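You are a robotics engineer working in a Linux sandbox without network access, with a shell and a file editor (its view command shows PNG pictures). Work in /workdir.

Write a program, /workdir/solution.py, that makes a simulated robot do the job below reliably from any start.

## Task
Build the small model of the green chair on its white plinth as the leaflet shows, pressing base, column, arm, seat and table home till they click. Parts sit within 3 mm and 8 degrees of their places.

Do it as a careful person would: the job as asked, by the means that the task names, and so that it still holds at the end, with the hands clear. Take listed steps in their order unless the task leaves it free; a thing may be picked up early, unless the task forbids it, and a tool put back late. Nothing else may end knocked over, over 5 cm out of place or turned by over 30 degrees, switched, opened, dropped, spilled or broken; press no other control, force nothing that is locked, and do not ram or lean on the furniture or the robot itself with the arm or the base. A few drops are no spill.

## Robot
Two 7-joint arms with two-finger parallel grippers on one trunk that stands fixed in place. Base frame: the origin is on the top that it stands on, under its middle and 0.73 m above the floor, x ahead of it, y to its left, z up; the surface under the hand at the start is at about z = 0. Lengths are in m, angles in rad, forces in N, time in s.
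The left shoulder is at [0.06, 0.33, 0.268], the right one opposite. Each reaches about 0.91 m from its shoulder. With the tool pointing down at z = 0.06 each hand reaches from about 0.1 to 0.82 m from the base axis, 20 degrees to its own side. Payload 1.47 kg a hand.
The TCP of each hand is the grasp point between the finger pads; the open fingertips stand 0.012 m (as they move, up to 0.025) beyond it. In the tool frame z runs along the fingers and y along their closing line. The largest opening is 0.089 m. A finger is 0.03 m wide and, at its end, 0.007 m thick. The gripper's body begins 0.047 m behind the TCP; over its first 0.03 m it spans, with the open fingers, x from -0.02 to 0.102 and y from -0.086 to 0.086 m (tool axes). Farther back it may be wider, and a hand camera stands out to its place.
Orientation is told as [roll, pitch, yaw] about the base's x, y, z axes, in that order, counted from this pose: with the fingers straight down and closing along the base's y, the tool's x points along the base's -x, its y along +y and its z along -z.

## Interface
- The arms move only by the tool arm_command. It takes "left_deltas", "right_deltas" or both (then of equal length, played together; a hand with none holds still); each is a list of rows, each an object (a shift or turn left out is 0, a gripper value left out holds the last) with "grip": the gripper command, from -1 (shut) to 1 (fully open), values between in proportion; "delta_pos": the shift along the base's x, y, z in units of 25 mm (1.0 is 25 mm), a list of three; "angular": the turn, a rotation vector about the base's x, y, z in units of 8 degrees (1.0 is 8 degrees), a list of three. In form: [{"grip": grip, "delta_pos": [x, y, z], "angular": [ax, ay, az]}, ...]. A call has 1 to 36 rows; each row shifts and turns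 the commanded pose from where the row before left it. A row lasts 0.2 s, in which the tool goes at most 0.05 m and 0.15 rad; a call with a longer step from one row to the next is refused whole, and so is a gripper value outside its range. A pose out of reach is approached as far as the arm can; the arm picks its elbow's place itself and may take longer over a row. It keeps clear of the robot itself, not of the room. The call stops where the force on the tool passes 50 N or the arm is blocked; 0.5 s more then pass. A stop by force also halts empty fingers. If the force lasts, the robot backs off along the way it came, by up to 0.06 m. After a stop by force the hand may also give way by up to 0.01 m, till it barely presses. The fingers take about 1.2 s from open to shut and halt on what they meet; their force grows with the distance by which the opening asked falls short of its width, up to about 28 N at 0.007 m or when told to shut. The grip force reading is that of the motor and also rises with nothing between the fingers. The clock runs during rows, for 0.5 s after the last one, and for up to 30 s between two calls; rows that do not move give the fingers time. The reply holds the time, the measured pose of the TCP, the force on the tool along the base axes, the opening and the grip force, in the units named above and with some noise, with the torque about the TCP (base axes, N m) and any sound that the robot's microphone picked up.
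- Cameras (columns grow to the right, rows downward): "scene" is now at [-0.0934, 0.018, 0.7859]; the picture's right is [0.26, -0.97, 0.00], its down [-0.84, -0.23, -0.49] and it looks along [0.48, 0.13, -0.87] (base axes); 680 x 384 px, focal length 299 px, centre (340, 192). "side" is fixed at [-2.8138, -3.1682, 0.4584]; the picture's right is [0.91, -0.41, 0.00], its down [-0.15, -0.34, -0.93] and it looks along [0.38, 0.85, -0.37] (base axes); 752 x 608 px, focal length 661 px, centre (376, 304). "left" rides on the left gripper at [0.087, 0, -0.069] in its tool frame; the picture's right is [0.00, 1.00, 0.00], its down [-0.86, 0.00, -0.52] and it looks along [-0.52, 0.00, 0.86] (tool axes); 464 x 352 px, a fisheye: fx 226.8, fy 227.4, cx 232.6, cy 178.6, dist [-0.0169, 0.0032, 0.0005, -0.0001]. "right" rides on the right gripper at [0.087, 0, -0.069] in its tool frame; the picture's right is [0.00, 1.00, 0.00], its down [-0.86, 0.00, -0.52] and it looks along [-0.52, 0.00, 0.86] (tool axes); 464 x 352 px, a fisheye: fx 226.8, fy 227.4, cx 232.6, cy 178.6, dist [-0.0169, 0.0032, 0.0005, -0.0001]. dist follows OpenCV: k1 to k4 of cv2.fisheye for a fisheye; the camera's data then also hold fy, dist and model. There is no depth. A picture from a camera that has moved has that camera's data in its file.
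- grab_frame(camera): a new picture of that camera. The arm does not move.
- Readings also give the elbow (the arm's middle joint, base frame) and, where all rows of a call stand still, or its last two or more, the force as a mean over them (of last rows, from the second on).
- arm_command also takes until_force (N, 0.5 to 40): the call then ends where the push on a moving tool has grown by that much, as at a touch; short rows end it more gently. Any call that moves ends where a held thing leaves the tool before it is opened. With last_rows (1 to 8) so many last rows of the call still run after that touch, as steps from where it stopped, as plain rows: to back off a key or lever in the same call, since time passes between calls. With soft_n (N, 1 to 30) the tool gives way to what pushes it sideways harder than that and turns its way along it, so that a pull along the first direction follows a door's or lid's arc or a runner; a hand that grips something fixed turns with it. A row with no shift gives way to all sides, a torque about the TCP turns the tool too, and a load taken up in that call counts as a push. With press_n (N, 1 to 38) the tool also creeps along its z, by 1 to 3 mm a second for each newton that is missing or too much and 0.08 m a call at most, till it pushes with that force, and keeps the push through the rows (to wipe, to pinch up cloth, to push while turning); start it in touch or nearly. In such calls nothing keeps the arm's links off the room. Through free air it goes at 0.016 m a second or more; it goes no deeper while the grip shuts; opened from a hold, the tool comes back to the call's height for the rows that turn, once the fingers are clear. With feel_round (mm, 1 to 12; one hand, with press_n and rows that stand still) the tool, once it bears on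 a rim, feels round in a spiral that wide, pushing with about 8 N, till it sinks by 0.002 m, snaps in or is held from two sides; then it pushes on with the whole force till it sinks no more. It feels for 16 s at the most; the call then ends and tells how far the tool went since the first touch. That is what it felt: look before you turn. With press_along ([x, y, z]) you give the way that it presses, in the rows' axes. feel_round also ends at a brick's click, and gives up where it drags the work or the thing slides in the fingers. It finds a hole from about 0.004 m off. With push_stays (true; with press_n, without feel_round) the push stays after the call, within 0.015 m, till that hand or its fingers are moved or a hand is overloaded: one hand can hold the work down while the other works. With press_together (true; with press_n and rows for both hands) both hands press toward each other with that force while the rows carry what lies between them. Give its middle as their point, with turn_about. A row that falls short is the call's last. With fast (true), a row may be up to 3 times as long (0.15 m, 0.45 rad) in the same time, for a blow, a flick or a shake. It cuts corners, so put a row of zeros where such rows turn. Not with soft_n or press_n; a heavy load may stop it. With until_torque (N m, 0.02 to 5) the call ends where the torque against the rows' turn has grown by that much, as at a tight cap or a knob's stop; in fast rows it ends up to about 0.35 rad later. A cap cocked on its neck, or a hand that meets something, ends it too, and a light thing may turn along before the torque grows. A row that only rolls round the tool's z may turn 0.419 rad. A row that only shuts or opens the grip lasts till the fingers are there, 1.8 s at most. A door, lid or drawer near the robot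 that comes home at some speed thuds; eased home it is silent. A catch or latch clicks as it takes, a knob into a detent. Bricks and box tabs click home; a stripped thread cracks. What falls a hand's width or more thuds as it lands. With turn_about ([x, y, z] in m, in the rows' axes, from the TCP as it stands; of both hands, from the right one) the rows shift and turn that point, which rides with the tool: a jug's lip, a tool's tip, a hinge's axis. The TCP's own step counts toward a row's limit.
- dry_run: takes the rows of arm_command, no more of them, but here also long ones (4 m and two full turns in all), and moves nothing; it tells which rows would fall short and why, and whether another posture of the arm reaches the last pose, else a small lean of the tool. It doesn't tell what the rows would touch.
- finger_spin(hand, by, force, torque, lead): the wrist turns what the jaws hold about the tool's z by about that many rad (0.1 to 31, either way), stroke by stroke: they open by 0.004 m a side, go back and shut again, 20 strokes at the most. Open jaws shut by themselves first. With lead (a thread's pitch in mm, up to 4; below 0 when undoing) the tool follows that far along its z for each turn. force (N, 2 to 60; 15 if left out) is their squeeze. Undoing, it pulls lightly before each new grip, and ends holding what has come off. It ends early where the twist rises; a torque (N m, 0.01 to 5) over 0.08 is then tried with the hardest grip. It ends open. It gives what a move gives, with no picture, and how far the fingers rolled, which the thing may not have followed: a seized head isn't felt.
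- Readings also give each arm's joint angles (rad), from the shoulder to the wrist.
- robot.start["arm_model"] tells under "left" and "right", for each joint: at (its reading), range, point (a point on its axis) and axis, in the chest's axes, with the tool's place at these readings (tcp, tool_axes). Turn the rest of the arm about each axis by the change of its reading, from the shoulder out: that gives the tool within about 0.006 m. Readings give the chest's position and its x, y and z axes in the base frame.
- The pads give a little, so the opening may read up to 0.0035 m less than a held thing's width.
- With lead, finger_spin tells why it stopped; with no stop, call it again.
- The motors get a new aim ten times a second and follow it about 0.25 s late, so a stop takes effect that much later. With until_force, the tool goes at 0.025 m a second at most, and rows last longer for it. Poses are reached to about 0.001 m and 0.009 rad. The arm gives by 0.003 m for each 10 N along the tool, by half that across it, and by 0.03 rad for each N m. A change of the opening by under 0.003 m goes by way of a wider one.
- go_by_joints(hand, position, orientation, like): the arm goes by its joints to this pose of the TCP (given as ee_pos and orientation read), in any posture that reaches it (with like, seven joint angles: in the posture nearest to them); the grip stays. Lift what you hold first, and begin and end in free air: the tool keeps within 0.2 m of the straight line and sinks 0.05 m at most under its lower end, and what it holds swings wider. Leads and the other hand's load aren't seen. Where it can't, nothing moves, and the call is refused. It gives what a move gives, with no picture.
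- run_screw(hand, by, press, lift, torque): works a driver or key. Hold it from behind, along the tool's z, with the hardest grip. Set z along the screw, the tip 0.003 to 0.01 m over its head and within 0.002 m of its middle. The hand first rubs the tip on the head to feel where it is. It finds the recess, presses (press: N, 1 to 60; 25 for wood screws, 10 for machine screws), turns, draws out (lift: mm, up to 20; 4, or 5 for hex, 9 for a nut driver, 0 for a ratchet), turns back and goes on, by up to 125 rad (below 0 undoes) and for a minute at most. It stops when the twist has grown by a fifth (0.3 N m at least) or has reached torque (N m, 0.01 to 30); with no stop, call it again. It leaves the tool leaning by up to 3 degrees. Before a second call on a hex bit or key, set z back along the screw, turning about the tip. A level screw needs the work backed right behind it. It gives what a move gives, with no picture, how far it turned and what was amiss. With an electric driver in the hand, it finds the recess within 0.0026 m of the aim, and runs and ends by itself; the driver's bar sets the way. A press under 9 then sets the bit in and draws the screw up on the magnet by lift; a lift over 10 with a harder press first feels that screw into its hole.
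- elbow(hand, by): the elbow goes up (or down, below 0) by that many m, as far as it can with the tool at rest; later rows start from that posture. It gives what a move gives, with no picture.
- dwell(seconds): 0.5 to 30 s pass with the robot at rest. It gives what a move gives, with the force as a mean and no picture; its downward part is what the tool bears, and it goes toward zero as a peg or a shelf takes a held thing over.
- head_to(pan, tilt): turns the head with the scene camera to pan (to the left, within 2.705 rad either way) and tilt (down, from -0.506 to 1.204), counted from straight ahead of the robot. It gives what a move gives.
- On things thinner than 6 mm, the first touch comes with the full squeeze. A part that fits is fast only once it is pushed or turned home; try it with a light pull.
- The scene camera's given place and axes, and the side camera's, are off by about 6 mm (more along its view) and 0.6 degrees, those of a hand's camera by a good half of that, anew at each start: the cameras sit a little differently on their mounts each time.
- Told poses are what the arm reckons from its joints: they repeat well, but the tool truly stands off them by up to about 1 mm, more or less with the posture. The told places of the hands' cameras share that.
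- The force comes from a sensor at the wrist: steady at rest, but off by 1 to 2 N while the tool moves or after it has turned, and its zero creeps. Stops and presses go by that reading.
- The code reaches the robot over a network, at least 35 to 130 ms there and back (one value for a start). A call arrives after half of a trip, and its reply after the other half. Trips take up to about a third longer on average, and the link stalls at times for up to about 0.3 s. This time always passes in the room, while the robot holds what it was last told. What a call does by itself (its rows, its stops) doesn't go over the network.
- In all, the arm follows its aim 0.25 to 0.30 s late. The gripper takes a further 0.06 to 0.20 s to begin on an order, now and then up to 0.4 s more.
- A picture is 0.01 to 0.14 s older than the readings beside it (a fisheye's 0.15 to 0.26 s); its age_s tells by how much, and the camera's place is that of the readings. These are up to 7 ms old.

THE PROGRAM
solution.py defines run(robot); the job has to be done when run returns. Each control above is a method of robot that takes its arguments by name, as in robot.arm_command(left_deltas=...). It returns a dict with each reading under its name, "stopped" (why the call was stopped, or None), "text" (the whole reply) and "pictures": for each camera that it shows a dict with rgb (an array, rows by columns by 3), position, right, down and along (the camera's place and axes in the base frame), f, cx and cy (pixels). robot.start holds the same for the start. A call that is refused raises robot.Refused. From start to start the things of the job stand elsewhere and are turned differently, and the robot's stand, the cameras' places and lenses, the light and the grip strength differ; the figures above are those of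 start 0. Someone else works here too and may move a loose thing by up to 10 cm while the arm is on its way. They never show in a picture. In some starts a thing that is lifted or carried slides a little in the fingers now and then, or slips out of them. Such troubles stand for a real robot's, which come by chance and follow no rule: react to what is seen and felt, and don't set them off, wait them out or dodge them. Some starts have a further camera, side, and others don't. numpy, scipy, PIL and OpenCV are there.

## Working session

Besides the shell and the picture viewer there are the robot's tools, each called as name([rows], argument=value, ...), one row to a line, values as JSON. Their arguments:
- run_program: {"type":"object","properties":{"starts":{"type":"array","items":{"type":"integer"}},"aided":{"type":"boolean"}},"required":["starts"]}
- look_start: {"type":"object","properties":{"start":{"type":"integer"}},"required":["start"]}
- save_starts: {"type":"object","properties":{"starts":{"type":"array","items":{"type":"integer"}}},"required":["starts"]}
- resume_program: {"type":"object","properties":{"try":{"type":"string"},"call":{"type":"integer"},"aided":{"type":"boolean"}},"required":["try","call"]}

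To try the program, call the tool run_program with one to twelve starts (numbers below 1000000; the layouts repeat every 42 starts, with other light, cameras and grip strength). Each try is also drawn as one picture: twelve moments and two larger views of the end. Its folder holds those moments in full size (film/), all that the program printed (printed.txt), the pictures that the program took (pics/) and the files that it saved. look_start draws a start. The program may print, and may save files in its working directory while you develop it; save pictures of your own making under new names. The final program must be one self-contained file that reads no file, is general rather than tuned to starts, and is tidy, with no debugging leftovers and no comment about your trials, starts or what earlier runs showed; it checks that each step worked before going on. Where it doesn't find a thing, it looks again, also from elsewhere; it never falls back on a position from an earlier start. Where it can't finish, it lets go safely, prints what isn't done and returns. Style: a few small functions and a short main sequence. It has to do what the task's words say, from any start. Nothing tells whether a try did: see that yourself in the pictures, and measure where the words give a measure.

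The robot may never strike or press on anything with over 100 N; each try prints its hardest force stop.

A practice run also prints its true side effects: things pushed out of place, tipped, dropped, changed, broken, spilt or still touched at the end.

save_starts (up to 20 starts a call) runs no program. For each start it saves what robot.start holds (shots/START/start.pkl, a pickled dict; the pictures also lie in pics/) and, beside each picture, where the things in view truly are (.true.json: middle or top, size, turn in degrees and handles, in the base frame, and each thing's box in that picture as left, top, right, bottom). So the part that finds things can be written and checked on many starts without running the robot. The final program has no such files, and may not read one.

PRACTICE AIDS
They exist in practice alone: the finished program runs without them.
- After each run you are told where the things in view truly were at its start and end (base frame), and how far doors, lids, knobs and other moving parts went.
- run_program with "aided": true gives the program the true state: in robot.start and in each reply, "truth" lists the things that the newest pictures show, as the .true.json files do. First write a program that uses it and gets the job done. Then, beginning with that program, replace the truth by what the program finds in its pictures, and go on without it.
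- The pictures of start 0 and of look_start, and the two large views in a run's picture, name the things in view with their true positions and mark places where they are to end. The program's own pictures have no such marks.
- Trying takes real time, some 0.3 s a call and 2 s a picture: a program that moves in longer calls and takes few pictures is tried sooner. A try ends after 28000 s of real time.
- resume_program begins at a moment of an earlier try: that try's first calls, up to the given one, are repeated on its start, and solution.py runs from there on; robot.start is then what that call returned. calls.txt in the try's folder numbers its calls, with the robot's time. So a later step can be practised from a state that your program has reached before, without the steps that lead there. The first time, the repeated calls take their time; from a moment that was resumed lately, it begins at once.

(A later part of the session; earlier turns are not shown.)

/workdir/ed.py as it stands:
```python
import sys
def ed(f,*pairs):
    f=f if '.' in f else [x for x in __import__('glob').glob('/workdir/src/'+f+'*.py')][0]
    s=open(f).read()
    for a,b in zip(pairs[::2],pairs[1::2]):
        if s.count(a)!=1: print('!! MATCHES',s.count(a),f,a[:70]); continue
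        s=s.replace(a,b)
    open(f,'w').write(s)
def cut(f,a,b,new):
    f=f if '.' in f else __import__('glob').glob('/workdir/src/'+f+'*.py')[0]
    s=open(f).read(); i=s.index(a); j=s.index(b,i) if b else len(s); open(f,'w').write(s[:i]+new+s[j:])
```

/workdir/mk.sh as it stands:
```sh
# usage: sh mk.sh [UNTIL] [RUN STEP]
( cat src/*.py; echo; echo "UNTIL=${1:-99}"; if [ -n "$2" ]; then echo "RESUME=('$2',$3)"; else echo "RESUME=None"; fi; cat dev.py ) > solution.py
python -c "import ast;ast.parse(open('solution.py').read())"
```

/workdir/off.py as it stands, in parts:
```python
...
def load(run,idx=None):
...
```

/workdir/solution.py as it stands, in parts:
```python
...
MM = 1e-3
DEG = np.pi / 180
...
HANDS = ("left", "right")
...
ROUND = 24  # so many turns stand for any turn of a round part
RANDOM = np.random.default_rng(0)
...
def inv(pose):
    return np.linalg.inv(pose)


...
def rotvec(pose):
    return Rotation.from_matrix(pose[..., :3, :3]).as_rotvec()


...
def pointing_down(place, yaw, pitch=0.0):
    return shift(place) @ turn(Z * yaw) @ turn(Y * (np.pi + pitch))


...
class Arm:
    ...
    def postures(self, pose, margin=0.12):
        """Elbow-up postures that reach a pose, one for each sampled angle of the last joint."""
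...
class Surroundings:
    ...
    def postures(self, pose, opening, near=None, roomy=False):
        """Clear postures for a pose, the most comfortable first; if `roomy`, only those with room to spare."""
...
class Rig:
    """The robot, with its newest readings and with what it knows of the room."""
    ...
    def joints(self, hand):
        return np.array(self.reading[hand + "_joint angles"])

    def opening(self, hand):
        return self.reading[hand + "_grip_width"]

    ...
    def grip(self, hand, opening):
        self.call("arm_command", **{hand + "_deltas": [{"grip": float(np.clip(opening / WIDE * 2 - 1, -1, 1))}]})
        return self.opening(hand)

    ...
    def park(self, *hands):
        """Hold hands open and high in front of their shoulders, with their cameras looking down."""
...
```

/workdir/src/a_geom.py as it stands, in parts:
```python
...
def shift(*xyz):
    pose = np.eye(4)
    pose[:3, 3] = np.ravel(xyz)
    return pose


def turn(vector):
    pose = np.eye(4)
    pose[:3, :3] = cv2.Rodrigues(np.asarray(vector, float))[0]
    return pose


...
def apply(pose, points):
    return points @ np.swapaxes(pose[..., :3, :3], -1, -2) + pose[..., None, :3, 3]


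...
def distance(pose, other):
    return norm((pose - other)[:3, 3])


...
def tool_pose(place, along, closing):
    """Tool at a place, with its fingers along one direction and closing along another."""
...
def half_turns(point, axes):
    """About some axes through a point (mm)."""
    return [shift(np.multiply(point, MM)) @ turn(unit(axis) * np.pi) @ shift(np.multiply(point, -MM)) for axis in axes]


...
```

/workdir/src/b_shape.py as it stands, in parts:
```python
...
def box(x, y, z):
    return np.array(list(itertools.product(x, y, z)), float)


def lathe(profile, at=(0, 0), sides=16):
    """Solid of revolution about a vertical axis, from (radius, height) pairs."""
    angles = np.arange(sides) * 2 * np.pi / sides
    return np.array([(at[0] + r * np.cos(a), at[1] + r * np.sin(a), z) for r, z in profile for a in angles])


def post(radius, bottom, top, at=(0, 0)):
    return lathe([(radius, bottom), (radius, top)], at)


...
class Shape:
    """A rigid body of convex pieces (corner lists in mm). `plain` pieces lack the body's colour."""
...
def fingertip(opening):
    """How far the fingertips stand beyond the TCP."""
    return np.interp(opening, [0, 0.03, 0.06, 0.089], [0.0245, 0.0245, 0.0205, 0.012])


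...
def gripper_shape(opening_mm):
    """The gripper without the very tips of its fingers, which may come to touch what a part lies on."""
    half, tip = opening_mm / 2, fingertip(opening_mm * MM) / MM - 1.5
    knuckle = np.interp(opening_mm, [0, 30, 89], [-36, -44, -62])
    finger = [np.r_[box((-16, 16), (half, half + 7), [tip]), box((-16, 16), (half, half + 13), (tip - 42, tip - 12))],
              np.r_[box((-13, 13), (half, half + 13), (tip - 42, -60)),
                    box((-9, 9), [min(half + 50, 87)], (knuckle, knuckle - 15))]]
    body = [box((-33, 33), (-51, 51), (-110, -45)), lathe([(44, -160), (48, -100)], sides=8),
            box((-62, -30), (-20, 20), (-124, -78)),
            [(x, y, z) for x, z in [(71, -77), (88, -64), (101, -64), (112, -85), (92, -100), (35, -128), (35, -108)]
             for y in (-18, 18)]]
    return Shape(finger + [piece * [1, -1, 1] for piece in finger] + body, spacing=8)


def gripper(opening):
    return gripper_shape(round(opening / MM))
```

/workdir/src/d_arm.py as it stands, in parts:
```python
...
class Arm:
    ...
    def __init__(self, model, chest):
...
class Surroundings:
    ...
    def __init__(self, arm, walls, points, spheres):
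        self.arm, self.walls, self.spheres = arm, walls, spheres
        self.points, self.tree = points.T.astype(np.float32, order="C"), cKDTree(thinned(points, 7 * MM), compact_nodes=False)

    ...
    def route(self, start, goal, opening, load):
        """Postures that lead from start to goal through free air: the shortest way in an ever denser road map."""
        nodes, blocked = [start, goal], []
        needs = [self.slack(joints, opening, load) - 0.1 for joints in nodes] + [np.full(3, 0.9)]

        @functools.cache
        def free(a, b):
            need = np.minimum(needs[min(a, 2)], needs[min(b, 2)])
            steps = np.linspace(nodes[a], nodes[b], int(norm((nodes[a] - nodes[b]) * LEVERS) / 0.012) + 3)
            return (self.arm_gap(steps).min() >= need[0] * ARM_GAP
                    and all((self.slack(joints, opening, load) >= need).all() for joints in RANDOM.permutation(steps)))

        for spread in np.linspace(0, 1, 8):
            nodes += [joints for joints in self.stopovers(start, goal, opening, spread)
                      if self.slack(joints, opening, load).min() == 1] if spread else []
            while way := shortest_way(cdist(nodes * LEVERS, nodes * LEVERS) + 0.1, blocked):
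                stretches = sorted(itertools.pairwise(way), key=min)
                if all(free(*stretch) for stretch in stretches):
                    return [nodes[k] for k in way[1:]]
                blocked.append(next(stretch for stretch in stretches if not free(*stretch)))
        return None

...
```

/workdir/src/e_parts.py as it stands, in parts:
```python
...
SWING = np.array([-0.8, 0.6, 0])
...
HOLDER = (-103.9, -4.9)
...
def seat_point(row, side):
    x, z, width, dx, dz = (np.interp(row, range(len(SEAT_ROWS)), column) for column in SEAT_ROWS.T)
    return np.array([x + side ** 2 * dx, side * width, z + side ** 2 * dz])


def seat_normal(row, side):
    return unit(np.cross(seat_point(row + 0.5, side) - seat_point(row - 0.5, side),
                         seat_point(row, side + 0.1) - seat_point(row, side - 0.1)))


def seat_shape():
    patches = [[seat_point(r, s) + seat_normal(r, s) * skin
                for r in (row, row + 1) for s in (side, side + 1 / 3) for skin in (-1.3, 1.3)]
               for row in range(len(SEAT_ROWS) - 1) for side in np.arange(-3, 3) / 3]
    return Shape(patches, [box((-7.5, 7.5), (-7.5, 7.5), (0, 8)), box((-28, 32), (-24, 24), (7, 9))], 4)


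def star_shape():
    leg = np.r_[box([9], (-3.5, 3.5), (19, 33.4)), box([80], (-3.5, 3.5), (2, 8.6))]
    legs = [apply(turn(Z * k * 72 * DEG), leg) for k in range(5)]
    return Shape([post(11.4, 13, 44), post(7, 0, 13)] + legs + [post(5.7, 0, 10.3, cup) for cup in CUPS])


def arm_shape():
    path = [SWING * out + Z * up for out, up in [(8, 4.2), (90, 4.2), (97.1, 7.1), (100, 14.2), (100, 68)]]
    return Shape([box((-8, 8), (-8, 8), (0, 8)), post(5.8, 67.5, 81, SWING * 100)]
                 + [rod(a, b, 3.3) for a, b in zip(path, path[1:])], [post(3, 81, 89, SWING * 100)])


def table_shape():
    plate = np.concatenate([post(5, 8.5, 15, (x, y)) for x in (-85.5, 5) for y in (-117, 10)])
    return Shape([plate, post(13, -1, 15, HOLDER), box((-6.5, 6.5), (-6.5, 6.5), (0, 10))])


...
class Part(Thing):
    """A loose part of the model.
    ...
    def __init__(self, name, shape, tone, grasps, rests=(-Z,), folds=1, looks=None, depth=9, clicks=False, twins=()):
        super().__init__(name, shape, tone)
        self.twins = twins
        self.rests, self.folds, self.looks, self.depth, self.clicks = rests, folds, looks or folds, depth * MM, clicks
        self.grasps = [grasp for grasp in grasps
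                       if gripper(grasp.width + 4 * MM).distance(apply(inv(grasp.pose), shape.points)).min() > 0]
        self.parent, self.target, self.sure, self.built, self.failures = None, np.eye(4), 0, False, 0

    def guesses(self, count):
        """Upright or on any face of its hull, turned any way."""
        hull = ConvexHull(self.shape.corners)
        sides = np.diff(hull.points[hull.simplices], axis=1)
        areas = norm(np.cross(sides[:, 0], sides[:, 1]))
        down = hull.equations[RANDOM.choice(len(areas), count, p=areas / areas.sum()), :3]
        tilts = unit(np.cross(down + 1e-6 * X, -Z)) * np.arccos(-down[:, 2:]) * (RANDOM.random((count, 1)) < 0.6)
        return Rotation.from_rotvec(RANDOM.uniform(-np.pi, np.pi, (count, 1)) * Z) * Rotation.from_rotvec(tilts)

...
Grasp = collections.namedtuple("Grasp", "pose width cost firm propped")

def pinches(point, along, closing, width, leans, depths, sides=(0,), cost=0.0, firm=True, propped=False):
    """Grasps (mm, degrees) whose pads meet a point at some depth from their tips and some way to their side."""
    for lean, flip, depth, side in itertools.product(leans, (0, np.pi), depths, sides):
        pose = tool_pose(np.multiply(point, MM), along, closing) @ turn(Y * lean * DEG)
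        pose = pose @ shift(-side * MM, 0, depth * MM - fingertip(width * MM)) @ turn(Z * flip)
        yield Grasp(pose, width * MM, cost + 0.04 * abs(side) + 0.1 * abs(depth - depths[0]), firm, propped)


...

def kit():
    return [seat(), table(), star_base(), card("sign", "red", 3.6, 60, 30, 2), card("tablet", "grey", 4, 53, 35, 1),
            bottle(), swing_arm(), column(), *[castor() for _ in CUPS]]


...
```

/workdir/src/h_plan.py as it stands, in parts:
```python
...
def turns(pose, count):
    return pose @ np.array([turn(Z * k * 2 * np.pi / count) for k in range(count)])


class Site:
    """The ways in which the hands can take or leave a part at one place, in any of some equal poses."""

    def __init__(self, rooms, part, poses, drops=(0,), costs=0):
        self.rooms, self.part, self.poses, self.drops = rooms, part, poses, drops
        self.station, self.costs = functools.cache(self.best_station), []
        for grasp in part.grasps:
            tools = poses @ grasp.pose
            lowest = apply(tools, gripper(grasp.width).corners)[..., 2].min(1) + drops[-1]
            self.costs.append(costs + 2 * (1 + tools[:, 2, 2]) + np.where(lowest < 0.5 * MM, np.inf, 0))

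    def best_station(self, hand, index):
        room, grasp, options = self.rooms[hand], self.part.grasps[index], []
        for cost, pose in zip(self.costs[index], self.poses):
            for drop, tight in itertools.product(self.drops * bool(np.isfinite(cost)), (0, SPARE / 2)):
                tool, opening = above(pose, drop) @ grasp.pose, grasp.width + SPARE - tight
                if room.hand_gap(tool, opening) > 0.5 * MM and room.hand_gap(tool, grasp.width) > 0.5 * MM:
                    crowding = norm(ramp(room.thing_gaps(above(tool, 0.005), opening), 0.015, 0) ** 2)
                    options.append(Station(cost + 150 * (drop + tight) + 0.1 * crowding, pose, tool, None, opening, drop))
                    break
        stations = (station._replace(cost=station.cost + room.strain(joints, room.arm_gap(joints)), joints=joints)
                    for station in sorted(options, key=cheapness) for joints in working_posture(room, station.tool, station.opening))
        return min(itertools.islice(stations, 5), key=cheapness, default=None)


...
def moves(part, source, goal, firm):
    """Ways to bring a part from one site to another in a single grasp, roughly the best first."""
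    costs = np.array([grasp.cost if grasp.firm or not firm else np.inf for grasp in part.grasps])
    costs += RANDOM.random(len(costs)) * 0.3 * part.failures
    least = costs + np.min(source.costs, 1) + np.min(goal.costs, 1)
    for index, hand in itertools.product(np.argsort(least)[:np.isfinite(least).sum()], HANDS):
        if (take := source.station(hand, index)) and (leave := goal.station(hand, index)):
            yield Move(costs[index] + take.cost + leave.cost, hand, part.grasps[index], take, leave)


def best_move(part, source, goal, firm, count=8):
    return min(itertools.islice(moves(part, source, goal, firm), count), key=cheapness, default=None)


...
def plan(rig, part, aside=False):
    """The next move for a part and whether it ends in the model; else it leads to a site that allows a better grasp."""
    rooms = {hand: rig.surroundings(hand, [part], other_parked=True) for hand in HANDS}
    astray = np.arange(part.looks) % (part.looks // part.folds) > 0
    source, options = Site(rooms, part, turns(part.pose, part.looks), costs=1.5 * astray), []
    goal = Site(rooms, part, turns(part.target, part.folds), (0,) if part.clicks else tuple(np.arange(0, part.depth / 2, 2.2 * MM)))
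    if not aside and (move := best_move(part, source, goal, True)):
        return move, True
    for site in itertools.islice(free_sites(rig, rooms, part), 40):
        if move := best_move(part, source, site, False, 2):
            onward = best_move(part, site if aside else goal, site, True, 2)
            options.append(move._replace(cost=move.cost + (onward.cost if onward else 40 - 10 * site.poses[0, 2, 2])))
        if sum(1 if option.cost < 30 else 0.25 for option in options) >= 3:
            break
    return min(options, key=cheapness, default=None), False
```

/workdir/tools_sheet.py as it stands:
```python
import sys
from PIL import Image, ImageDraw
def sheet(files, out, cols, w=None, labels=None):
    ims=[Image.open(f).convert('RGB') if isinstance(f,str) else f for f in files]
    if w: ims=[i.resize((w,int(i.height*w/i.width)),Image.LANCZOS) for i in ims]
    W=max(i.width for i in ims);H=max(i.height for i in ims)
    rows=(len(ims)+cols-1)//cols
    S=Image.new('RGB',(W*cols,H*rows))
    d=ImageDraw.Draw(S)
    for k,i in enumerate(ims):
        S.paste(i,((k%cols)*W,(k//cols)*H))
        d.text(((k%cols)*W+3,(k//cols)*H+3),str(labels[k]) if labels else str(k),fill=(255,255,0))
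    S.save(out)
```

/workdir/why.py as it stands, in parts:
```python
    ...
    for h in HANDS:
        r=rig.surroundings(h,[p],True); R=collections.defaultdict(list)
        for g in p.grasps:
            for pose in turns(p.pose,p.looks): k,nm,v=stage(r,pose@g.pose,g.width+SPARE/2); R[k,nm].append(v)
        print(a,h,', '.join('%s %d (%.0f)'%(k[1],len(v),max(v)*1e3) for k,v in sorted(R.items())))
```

```bash
cd /workdir && python - <<'E'
from ed import ed,cut
ed('b','box((-16, 16), (half, half + 7), [tip]), box((-16, 16), (half, half + 13)','box((-15, 15), (half, half + 7), [tip]), box((-15, 15), (half, half + 13)')
cut('e','def pinches(','def kit(','''def pinches(point, along, closing, width, leans, depths, sides=(0,), rolls=(0,), cost=0.0, firm=True, propped=False):
    """Grasps (mm, degrees) whose pads meet a point at some depth from their tips and some way to their side.

    The hand is first rolled about the direction `along`, then leaned away from it.
    """
    for roll, lean in itertools.product(rolls, leans):
        pose = tool_pose(np.multiply(point, MM), along, closing) @ turn(Z * roll * DEG) @ turn(Y * lean * DEG)
        for depth, side in itertools.product(depths, sides):
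            tool = pose @ shift(-side * MM, 0, depth * MM - fingertip(width * MM))
            for flip in (1, -1):
                risk = cost + (side / 13) ** 2 + 0.15 * abs(depth - depths[0])
                yield Grasp(tool * [flip, flip, 1, 1], width * MM, risk, firm, propped)


def fan(most, step=15, middle=0):
    return range(middle - most, middle + most + (most < 180), step)


def card(name, tone, thickness, length, height, folds):
    grasps = [*pinches((0, 0, height - 7), -Z, X, thickness, fan(45), (8,)),
              *pinches((0, 0, height - 5), -Z, Y, length, fan(180, 10), (2, 0.5), (-10, 0, 10), cost=1)]
    shape = Shape([box((-thickness / 2, thickness / 2), (-length / 2, length / 2), (0, height))])
    return Part(name, shape, tone, grasps, (X, -X), folds)


def castor():
    hood = lathe([(4.5, 1.2)] + [(8 * np.cos(angle * DEG), 9 + 8 * np.sin(angle * DEG)) for angle in range(-30, 90, 20)])
    grasps = [*pinches((0, 0, 9), -Z, Y, 16.7, range(0, 190, 10), (2.5, 0.5), (-11, -7, 0, 7, 11)),
              *pinches((0, 0, 12), -Z, Y, 16.7, range(0, 80, 10), (2.5, 1), (-12, -7, 7, 12), cost=0.7),
              *pinches((0, 0, 19), -Z, Y, 4.4, range(0, 80, 10), (2,), (-12, -7, 0, 7, 12), cost=0.7)]
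    return Part("castor", Shape([hood], [post(2.2, 0, 21.7)], 1.5), "dark", grasps, (-Z, -Z, X), ROUND, depth=6)


def star_base():
    grasps = list(pinches((0, 0, 40), -Z, Y, 22.7, fan(45), (5,), rolls=fan(12, 12)))
    grasps += pinches((55, 0, 12), -Z, Y, 7, fan(180), (6, 3), cost=1.5)
    return Part("star base", star_shape(), "dark", grasps, folds=5, clicks=True)


def column():
    shape = Shape([post(6, 0, 46)], [post(4, 46, 60), post(7, 60, 63), box((-3.5, 3.5), (-3.5, 3.5), (63, 79))])
    grasps = pinches((0, 0, 73), -Z, Y, 7.2, range(0, 100, 10), (6, 3, 1), (-11, -7, 0, 7, 11))
    return Part("column", shape, "dark", grasps, (X,), folds=4, looks=ROUND, depth=27, clicks=True, twins=half_turns(23 * Z, [X]))


def swing_arm():
    grasps = list(pinches(SWING * 30 + Z * 4.2, SWING, Z, 6.8, fan(40, 10, 90), (3, 1.5), (-8, 0, 8), fan(180)))
    for out, up, axis, width in [(65, 4.2, SWING, 6.8), (100, 42, Z, 6.8), (100, 74, Z, 11.6)]:
        grasps += pinches(SWING * out + Z * up, axis, np.cross(Z, SWING), width, fan(90, 15, 90), (width / 2, 1.5), (-9, 0, 9),
                          fan(180), cost=0.5, firm=False)
    twins = half_turns(SWING * 47 + Z * 42, [Z, SWING]) + half_turns(SWING * 100 + Z * 4.2, [Z - SWING])
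    return Part("swing arm", arm_shape(), "dark", grasps, depth=18, clicks=True, twins=twins + [a @ twins[2] for a in twins[:2]])


def seat():
    back = turn(Y * 17.7 * DEG)[:3]
    grasps = [*pinches((74.2, 0, 108), -back[:, 2], back[:, 0], 5, fan(45), (16, 10)),
              *pinches(seat_point(2, 0), X, Z, 5, fan(45), (8,), cost=1)]
    for row, side in itertools.product((3, 9), (-0.8, 0.8)):
        inward = seat_point(row, 0.8 * side) - seat_point(row, 1.2 * side)
        grasps += pinches(seat_point(row, side), inward, seat_normal(row, side), 4, fan(45), (8,), cost=1.5, firm=False)
    return Part("seat", seat_shape(), "green", grasps, clicks=True)


def table():
    grasps = [*pinches((-90, HOLDER[1], 16.5), -Z - X, Y, 26.3, [0], [22], [-16.5], cost=-1.5, propped=True),
              *pinches((*HOLDER, 10), -Z, Y, 26.3, fan(180, 10), (7, 4, 2), (-10, -5, 5, 10), fan(30, 10), firm=False)]
    return Part("table", table_shape(), "dark", grasps, clicks=True, twins=half_turns((-40, -53.5, 12), [X, Y, Z]))


def bottle():
    shape = Shape([lathe([(8.1, 0), (9.1, 1.5), (9.1, 26.7), (4.1, 36.8)])], [post(3.8, 36.8, 45)])
    grasps = pinches((0, 0, 22), -Z, Y, 18.4, range(0, 130, 10), (6, 3), (-11, -7, 0, 7, 11))
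    return Part("bottle", shape, "blue", grasps, (-Z, X), ROUND, depth=14, twins=half_turns(17 * Z, [X]))


''')
ed('e','''        self.grasps = [grasp for grasp in grasps
                       if gripper(grasp.width + 4 * MM).distance(apply(inv(grasp.pose), shape.points)).min() > 0]
''','''        self.grasps = list(grasps)
        self.tools = np.array([grasp.pose for grasp in self.grasps])
''','''    def guesses(self, count):''','''    @functools.cache
    def allows(self, index):
        """Whether the part's own shape leaves room for one of its grasps."""
        return gripper(self.grasps[index].width + 4 * MM).distance(apply(inv(self.tools[index]), self.shape.points)).min() > 0

    def guesses(self, count):''')
cut('h','    def __init__(self, rooms, part, poses','        for cost, pose in zip(','''    def __init__(self, rooms, part, poses, drops=(0,), costs=0):
        self.rooms, self.part, self.poses, self.drops = rooms, part, poses, drops
        self.station, tools = functools.cache(self.best_station), poses @ part.tools[:, None]
        self.costs, corners = costs + 2 * (1 + tools[..., 2, 2]), gripper(0).corners
        corners = np.insert(corners[ConvexHull(corners).vertices], 3, 1, axis=1)
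        for plane in [(0, 0, 1, drops[-1]), *rooms["left"].walls]:
            self.costs[(plane @ tools @ corners.T).min(-1) < 0] = np.inf

    def best_station(self, hand, index):
        room, grasp, options = self.rooms[hand], self.part.grasps[index], []
''')
ed('h',"        if (take := source.station(hand, index))","        if part.allows(index) and (take := source.station(hand, index))",
"onward = best_move(part, site if aside else goal, site, True, 2)","there = Site(rooms, part, site.poses)\n            onward = best_move(part, there if aside else goal, there, True, 2)")
ed('why.py',"        for g in p.grasps:\n","        for i,g in enumerate(p.grasps):\n          if np.isfinite(S.costs[i]).any() and p.allows(i):\n","R=collections.defaultdict(list)","R=collections.defaultdict(list); S=Site({'left':r},p,turns(p.pose,p.looks))")
E
time python why.py 024_start24:swing 025_start23:swing 025_start39:swing 024_start9:table 025_start48:table 025_start23:castor:0 025_start75:castor:4 025_start75:castor:0; python - <<'E'
from off import *
t=time.time(); K=kit(); print(time.time()-t,[(p.name,len(p.grasps),sum(p.allows(i) for i,g in enumerate(p.grasps) if g.firm)) for p in K[:9]])
c=K[8]; print([(lean(g.pose),g.cost) for i,g in enumerate(c.grasps) if g.width<.01 and c.allows(i)][::2])
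E
```

```text
024_start24:swing left bench 356 (0), wall 3 (0), things 665 (0), ik 521 (0), arm 85 (15), own 19 (-1), ends 6 (44), OK 34 (0)
024_start24:swing right bench 356 (0), wall 3 (0), things 665 (0), robot 527 (0), ik 79 (0), arm 35 (15), ends 4 (1), OK 20 (0)
025_start23:swing left bench 243 (0), things 534 (0), ik 237 (0), arm 59 (18), own 4 (-1), ends 2 (50), OK 33 (0)
025_start23:swing right bench 243 (0), things 534 (0), robot 219 (0), ik 68 (0), arm 21 (17), OK 27 (0)
025_start39:swing left bench 123 (0), wall 13 (0), things 573 (0), ik 311 (0), arm 72 (18), own 4 (-4), ends 21 (32), OK 119 (0)
025_start39:swing right bench 123 (0), wall 13 (0), things 573 (0), robot 315 (-1), ik 41 (0), arm 51 (18), ends 19 (22), OK 101 (0)
024_start9:table left bench 15 (0), ik 150 (0), arm 11 (17), own 29 (-5)
024_start9:table right bench 15 (0), robot 190 (-5)
025_start48:table left bench 89 (0), robot 158 (0), ik 2 (0), arm 7 (7)
025_start48:table right bench 89 (0), robot 8 (0), ik 129 (0), arm 30 (14)
025_start23:castor:0 left bench 72 (0), wall 764 (0), things 76 (-4)
025_start23:castor:0 right bench 72 (0), wall 764 (0), things 76 (-4)
025_start75:castor:4 left bench 120 (0), things 5083 (0), arm 2 (-3), ends 47 (-3), OK 4 (0)
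025_start75:castor:4 right bench 120 (0), things 5083 (0), arm 2 (-3), ends 47 (-3), OK 4 (0)
025_start75:castor:0 left bench 3937 (0), things 295 (0), ik 5 (0), arm 12 (0), ends 4 (48), OK 19 (0)
025_start75:castor:0 right bench 3937 (0), things 295 (0), arm 21 (5), OK 19 (0)
0.46466612815856934 [('seat', 98, np.int64(28)), ('table', 6050, np.int64(1)), ('star base', 138, np.int64(82)), ('sign', 446, np.int64(446)), ('tablet', 446, np.int64(446)), ('bottle', 260, np.int64(260)), ('swing arm', 13824, np.int64(2120)), ('column', 300, np.int64(240)), ('castor', 588, np.int64(564))]
[('0°', 1.5520710059171599), ('0°', 0.9899408284023667), ('0°', 0.7), ('0°', 0.9899408284023667), ('0°', 1.5520710059171599), ('10°', 1.5520710059171599), ('10°', 0.9899408284023667), ('10°', 0.7), ('10°', 0.9899408284023667), ('10°', 1.5520710059171599), ('20°', 1.5520710059171599), ('20°', 0.9899408284023667), ('20°', 0.7), ('20°', 0.9899408284023667), ('20°', 1.5520710059171599), ('30°', 1.5520710059171599), ('30°', 0.9899408284023667), ('30°', 0.7), ('30°', 0.9899408284023667), ('30°', 1.5520710059171599), ('40°', 1.5520710059171599), ('40°', 0.9899408284023667), ('40°', 0.7), ('40°', 0.9899408284023667), ('40°', 1.5520710059171599), ('50°', 1.5520710059171599), ('60°', 1.5520710059171599), ('70°', 1.5520710059171599)]
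real	0m39.440s
user	0m39.288s
sys	0m0.271s
```

```bash
cd /workdir && cat > exp.py <<'E'

def run(robot):
    rig=Rig(robot); rig.walls=np.array([[-1,0,0,.73],[0,-1,0,.88]]); rig.park("right","left"); out=[]
    for hand in HANDS:
        for base in ([.06,.33,0],[.06,-.33,0],[-.01,0,0]):
            base=np.array(base); n=0
            for _ in range(3000):
                az=RANDOM.uniform(-1.3,1.3); d=np.array([np.cos(az),np.sin(az),0]); 
                if base[1]*d[1]>.1: continue
                Rm=turn(RANDOM.normal(0,.35,3)*(X+Y))@pointing_down((0,0,0),RANDOM.uniform(-np.pi,np.pi))
                T0=shift(base+d*.22+Z*RANDOM.uniform(.03,.05))@Rm; T1=shift(-d*.1)@T0
                if not len(rig.arms[hand].postures(T0,.2)) or not len(rig.arms[hand].postures(T1,.2)): continue
                A=rig.pose(hand); sw=rotvec(T0@inv(A))
                rows=[{"delta_pos":((T0-A)[:3,3]/.025).tolist(),"angular":(sw/(8*DEG)).tolist()}]+[{"delta_pos":(-d*.004/.025).tolist()}]*35
                if n%20==0: rig.grip(hand,(.03,.015)[n//20%2])
                try: r=robot.dry_run(**{hand+'_deltas':rows})
                except robot.Refused as e: r={'text':'REF '+str(e)}
                out.append(dict(hand=hand,base=base,T0=T0,d=d,w=rig.opening(hand),r={k:v for k,v in r.items() if k not in('pictures','truth')},q={h:rig.joints(h) for h in HANDS})); n+=1
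                if n==40: break
    pickle.dump(out,open('dry.pkl','wb'))
E
sh mk.sh; cat exp.py >> solution.py
```

```text
(no output)
```

run_program(starts=[9], aided=true)

```text
start 9: the program ran to its end; ended at 37 s after 255 calls; force stops 0; side effects: none; picture: runs/039_start9/film.png
truly, at the start (base frame, m): model castor middle [0.152, 0.619, 0.011], turned 175.0 degrees; model castor middle [0.194, 0.574, 0.011], turned -32.0 degrees; model castor middle [0.158, 0.484, 0.011], turned 159.0 degrees; model castor middle [0.195, 0.626, 0.011], turned -91.0 degrees; model castor middle [0.259, 0.457, 0.024], turned -75.0 degrees; model tablet middle [0.233, 0.304, 0.03], turned -90.0 degrees; model bottle middle [0.284, 0.374, 0.023], turned -166.0 degrees; model sign middle [0.185, 0.304, 0.027], turned -90.0 degrees; model star base middle [0.424, 0.224, 0.022], turned -172.0 degrees; model column middle [0.326, 0.8, 0.051], turned -90.0 degrees; model swing arm middle [0.122, 0.724, 0.043], turned 44.0 degrees; model seat middle [0.532, 0.792, 0.06], turned 92.0 degrees; model table middle [0.167, 0.171, 0.02], turned -91.0 degrees; lamp post middle [0.434, -0.001, 0.097], turned -90.0 degrees; board marker middle [0.342, 0.061, 0.071], turned -90.0 degrees; board marker middle [0.342, 0.001, 0.071], turned -90.0 degrees
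truly, at the end (base frame, m): model castor middle [0.152, 0.619, 0.011], turned 175.0 degrees; model castor middle [0.194, 0.574, 0.011], turned -32.0 degrees; model castor middle [0.158, 0.484, 0.011], turned 159.0 degrees; model castor middle [0.195, 0.626, 0.011], turned -91.0 degrees; model castor middle [0.259, 0.457, 0.024], turned -75.0 degrees; model tablet middle [0.233, 0.304, 0.03], turned -90.0 degrees; model bottle middle [0.284, 0.374, 0.023], turned -166.0 degrees; model sign middle [0.185, 0.304, 0.027], turned -90.0 degrees; model star base middle [0.424, 0.224, 0.022], turned -172.0 degrees; model column middle [0.326, 0.8, 0.051], turned -90.0 degrees; model swing arm middle [0.122, 0.724, 0.043], turned 44.0 degrees; model seat middle [0.532, 0.792, 0.06], turned 92.0 degrees; model table middle [0.167, 0.171, 0.02], turned -91.0 degrees; leaflet middle [0.59, -0.321, 0.2], turned -90.0 degrees
```

```bash
cd /workdir && python - <<'E'
import pickle
D=pickle.load(open('runs/039_start9/dry.pkl','rb')); print(len(D))
for i in (0,45,85,130): print(D[i]['hand'],D[i]['base'],str(D[i]['r'])[:900]); print()
E
```

```text
240
left [0.06 0.33 0.  ] {'stopped': None, 'text': "left hand would fall short: row 31, 32, 33, 34, 35, 36 (row 31: the arm would meet the robot's body; short by 0.006 m and 0.0 rad; no clear posture reaches the last pose from here)", 'left hand would fall short': "row 31, 32, 33, 34, 35, 36 (row 31: the arm would meet the robot's body; short by 0.006 m and 0.0 rad; no clear posture reaches the last pose from here)"}

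left [ 0.06 -0.33  0.  ] {'stopped': None, 'text': 'left hand would fall short: row 2, 3, 4, 5, 6, 7, 8, 9, 10, 11, 12, 13, 14, 15, 16, 17, 18, 19, 20, 21, 22, 23, 24, 25, 26, 27, 28, 29, 30, 31, 32, 33, 34, 35, 36 (row 2: the arm would meet the other arm; short by 0.003 m and 0.0 rad; no clear posture reaches the last pose from here)', 'left hand would fall short': 'row 2, 3, 4, 5, 6, 7, 8, 9, 10, 11, 12, 13, 14, 15, 16, 17, 18, 19, 20, 21, 22, 23, 24, 25, 26, 27, 28, 29, 30, 31, 32, 33, 34, 35, 36 (row 2: the arm would meet the other arm; short by 0.003 m and 0.0 rad; no clear posture reaches the last pose from here)'}

left [-0.01  0.    0.  ] {'stopped': None, 'text': "left hand would fall short: row 20, 23, 24, 25, 26, 27, 28, 29, 30, 31, 32, 33, 34, 35, 36 (row 20: the arm would meet the robot's body; short by 0.003 m and 0.0 rad; no clear posture reaches the last pose from here)", 'left hand would fall short': "row 20, 23, 24, 25, 26, 27, 28, 29, 30, 31, 32, 33, 34, 35, 36 (row 20: the arm would meet the robot's body; short by 0.003 m and 0.0 rad; no clear posture reaches the last pose from here)"}

right [0.06 0.33 0.  ] {'stopped': None, 'text': 'right hand would fall short: row 8, 9, 10, 11, 12, 13, 14, 15, 16, 17, 18, 19, 20, 21, 22, 23, 24, 25, 26, 27, 28, 29, 30, 31, 32, 33, 34, 35, 36 (row 8: the arm would meet the other arm; short by 0.007 m and 0.0 rad; no clear posture reaches the last pose from here)', 'right hand would fall short': 'row 8, 9, 10, 11, 12, 13, 14, 15, 16, 17, 18, 19, 20, 21, 22, 23, 24, 25, 26, 27, 28, 29, 30, 31, 32, 33, 34, 35, 36 (row 8: the arm would meet the other arm; short by 0.007 m and 0.0 rad; no clear posture reaches the last pose from here)'}
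```

```bash
cd /workdir; ls; wc -l src/*; cat mk.sh; cat dev.py
```

```text
dev.py
ed.py
exp.py
fake.py
fitparts.py
fitseat.py
lg.sh
lib0.py
lib1.py
lib2.py
log.txt
mk.sh
mkexp.sh
off.py
pics
runs
shots
shots.pkl
show.py
solution.py
src
start0
sv.py
swings.txt
tfind.py
tmp
tools_sheet.py
tplan.py
tr.py
truth.py
vis0.py
why.py
   88 src/a_geom.py
  127 src/b_shape.py
  199 src/c_view.py
  209 src/d_arm.py
  220 src/e_parts.py
  238 src/f_find.py
  146 src/g_robot.py
  103 src/h_plan.py
  127 src/i_look.py
  179 src/j_job.py
 1636 total
# usage: sh mk.sh [UNTIL] [RUN STEP]
( cat src/*.py; echo; echo "UNTIL=${1:-99}"; if [ -n "$2" ]; then echo "RESUME=('$2',$3)"; else echo "RESUME=None"; fi; cat dev.py ) > solution.py
python -c "import ast;ast.parse(open('solution.py').read())"


# ---------------------------------------------------------------- development aids (stripped from the final file)
import pickle, time, os
cv2.setNumThreads(1)
_T0=time.time(); _LOG=open('log.txt','w'); _SHOTS=open('shots.pkl','wb'); _N=[0,0]; _CALLS=open('moves.txt','w')
def _f(x):
    if isinstance(x,np.ndarray) and x.shape==(4,4): return '<%s %s>'%(np.round(x[:3,3]*1e3,1).tolist(),np.round(rotvec(x)/DEG,1).tolist())
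    if isinstance(x,np.ndarray): return str(np.round(x,3).tolist())
    if isinstance(x,(float,np.floating)): return '%.4g'%x
    return str(x)
def log(*a): print('[%4.0f c%d p%d]'%(time.time()-_T0,*_N),*map(_f,a),file=_LOG,flush=True)
_call,_view=Rig.call,Rig.view
def _dcall(s,control,**k):
    q0=s.joints(k['hand']) if control=='go_by_joints' else None
    _N[0]+=1; r=_call(s,control,**k)
    if q0 is not None and abs(s.joints(k['hand'])-k['like']).max()>.4: log('POSTURE OFF',k['hand'],q0,np.array(k['like']),s.joints(k['hand']))
    if r and 'until_force' not in k and 'press_n' not in k: log('STOPPED',control,r)
    h=k.get('hand') or ('left' if 'left_deltas' in k else 'right'); print(_N[0],control,h,_f(s.pose(h)),_f(s.force(h)),'w%.1f'%(s.opening(h)*1e3),{x:y for x,y in k.items() if x in('until_force','press_n','feel_round')},r or '',file=_CALLS,flush=True)
    if s.reading.get('heard'): log('heard',s.reading['heard'])
    return r
def _dview(s,hand,picture):
    pickle.dump(dict(hand=hand,pic=picture,truth=_TR[0],read={k:v for k,v in s.reading.items() if k not in('pictures','truth')}),_SHOTS); _SHOTS.flush()
    v=_view(s,hand,picture); v.n=_N[1]; _N[1]+=1; s.truth=_TR[0] or []; return v
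Rig.call,Rig.view=_dcall,_dview
_TR=[None]
class _Proxy:
    def __init__(s,r): s.r=r
    def __getattr__(s,k): return getattr(s.r,k)
    def grab_frame(s,camera):
        r=s.r.grab_frame(camera=camera); _N[0]+=1; _TR[0]=r.get('truth'); return r
_build,_survey=build_in,survey
def _state(rig): return dict(things=rig.things,cameras=rig.cameras,walls=rig.walls,parked=rig.parked,model=rig.model)
class _P(pickle.Pickler):
    def persistent_id(s,o): return o.__name__ if isinstance(o,type) and globals().get(o.__name__) is o and o.__name__ in('Thing','Part','Shape','Camera','Grasp','View') else None
class _U(pickle.Unpickler):
    def persistent_load(s,n): return globals()[n]
_STEP=[0]
def build_in(rig,*a):
    k=_STEP[0]; _STEP[0]+=1
    if RESUME and k<RESUME[1]: return
    if k>=UNTIL: raise Failed('dev stop')
    log('=== STEP',k,a[0],'cpu',time.process_time()); _P(open(f'state{k}.pkl','wb')).dump([(t.name,t.pose,t.shape if t.tone is None else None,{x:getattr(t,x) for x in('sure','built','target') if hasattr(t,x)}) for t in rig.things]+[{x:y for x,y in _state(rig).items() if x!='things'}])
    return _build(rig,*a)
def restore(rig,run,k):
    *T,d=_U(open(f'/workdir/runs/{run}/state{k}.pkl','rb')).load(); rig.__dict__.update(d)
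    fresh=[Thing("plinth", plinth_shape(), "white")]+fixtures()+kit(); rig.things=[]
    for name,pose,shape,extra in T:
        t=Thing(name,shape,None) if shape else fresh.pop([f.name for f in fresh].index(name)); t.pose=pose; t.__dict__.update(extra); rig.things.append(t)
def survey(rig):
    if not RESUME: return _survey(rig)
    restore(rig,*RESUME)
if RESUME:
    def _init(s,robot,_i=Rig.__init__):
        st=robot.start; s0=pickle.load(open('/workdir/shots/0/start.pkl','rb'))
        if 'left_ee_pos' not in st: st.update(robot.dwell(seconds=.5))
        st['pictures']=s0['pictures']; st.setdefault('arm_model',s0['arm_model']); st.setdefault('chest position',s0['chest position']); _i(s,robot)
    Rig.__init__=_init
_run=run
def run(robot):
    try: _run(_Proxy(robot))
    except Exception:
        import traceback; log(traceback.format_exc()); print(traceback.format_exc()[-600:])
    log('END cpu',time.process_time())
def lean(T): return '%d°'%round(np.arccos(np.clip(-T[2,2],-1,1))/DEG)
def vs_truth(rig,part):
    c=[t for t in rig.truth if t['name'].endswith(part.name)]
    if not c: return '-'
    c=min(c,key=lambda c:norm(c['centre']-part.middle())); P=min(turns(part.pose,part.folds),key=lambda P:norm(c['centre']-part.middle(P)))
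    return '%s t%d/%d'%(np.round((part.middle(P)-c['centre'])*1e3,1).tolist(),np.arccos(np.clip(P[2,2],-1,1))/DEG,c.get('tilt',0))
MAXFAIL=2
```

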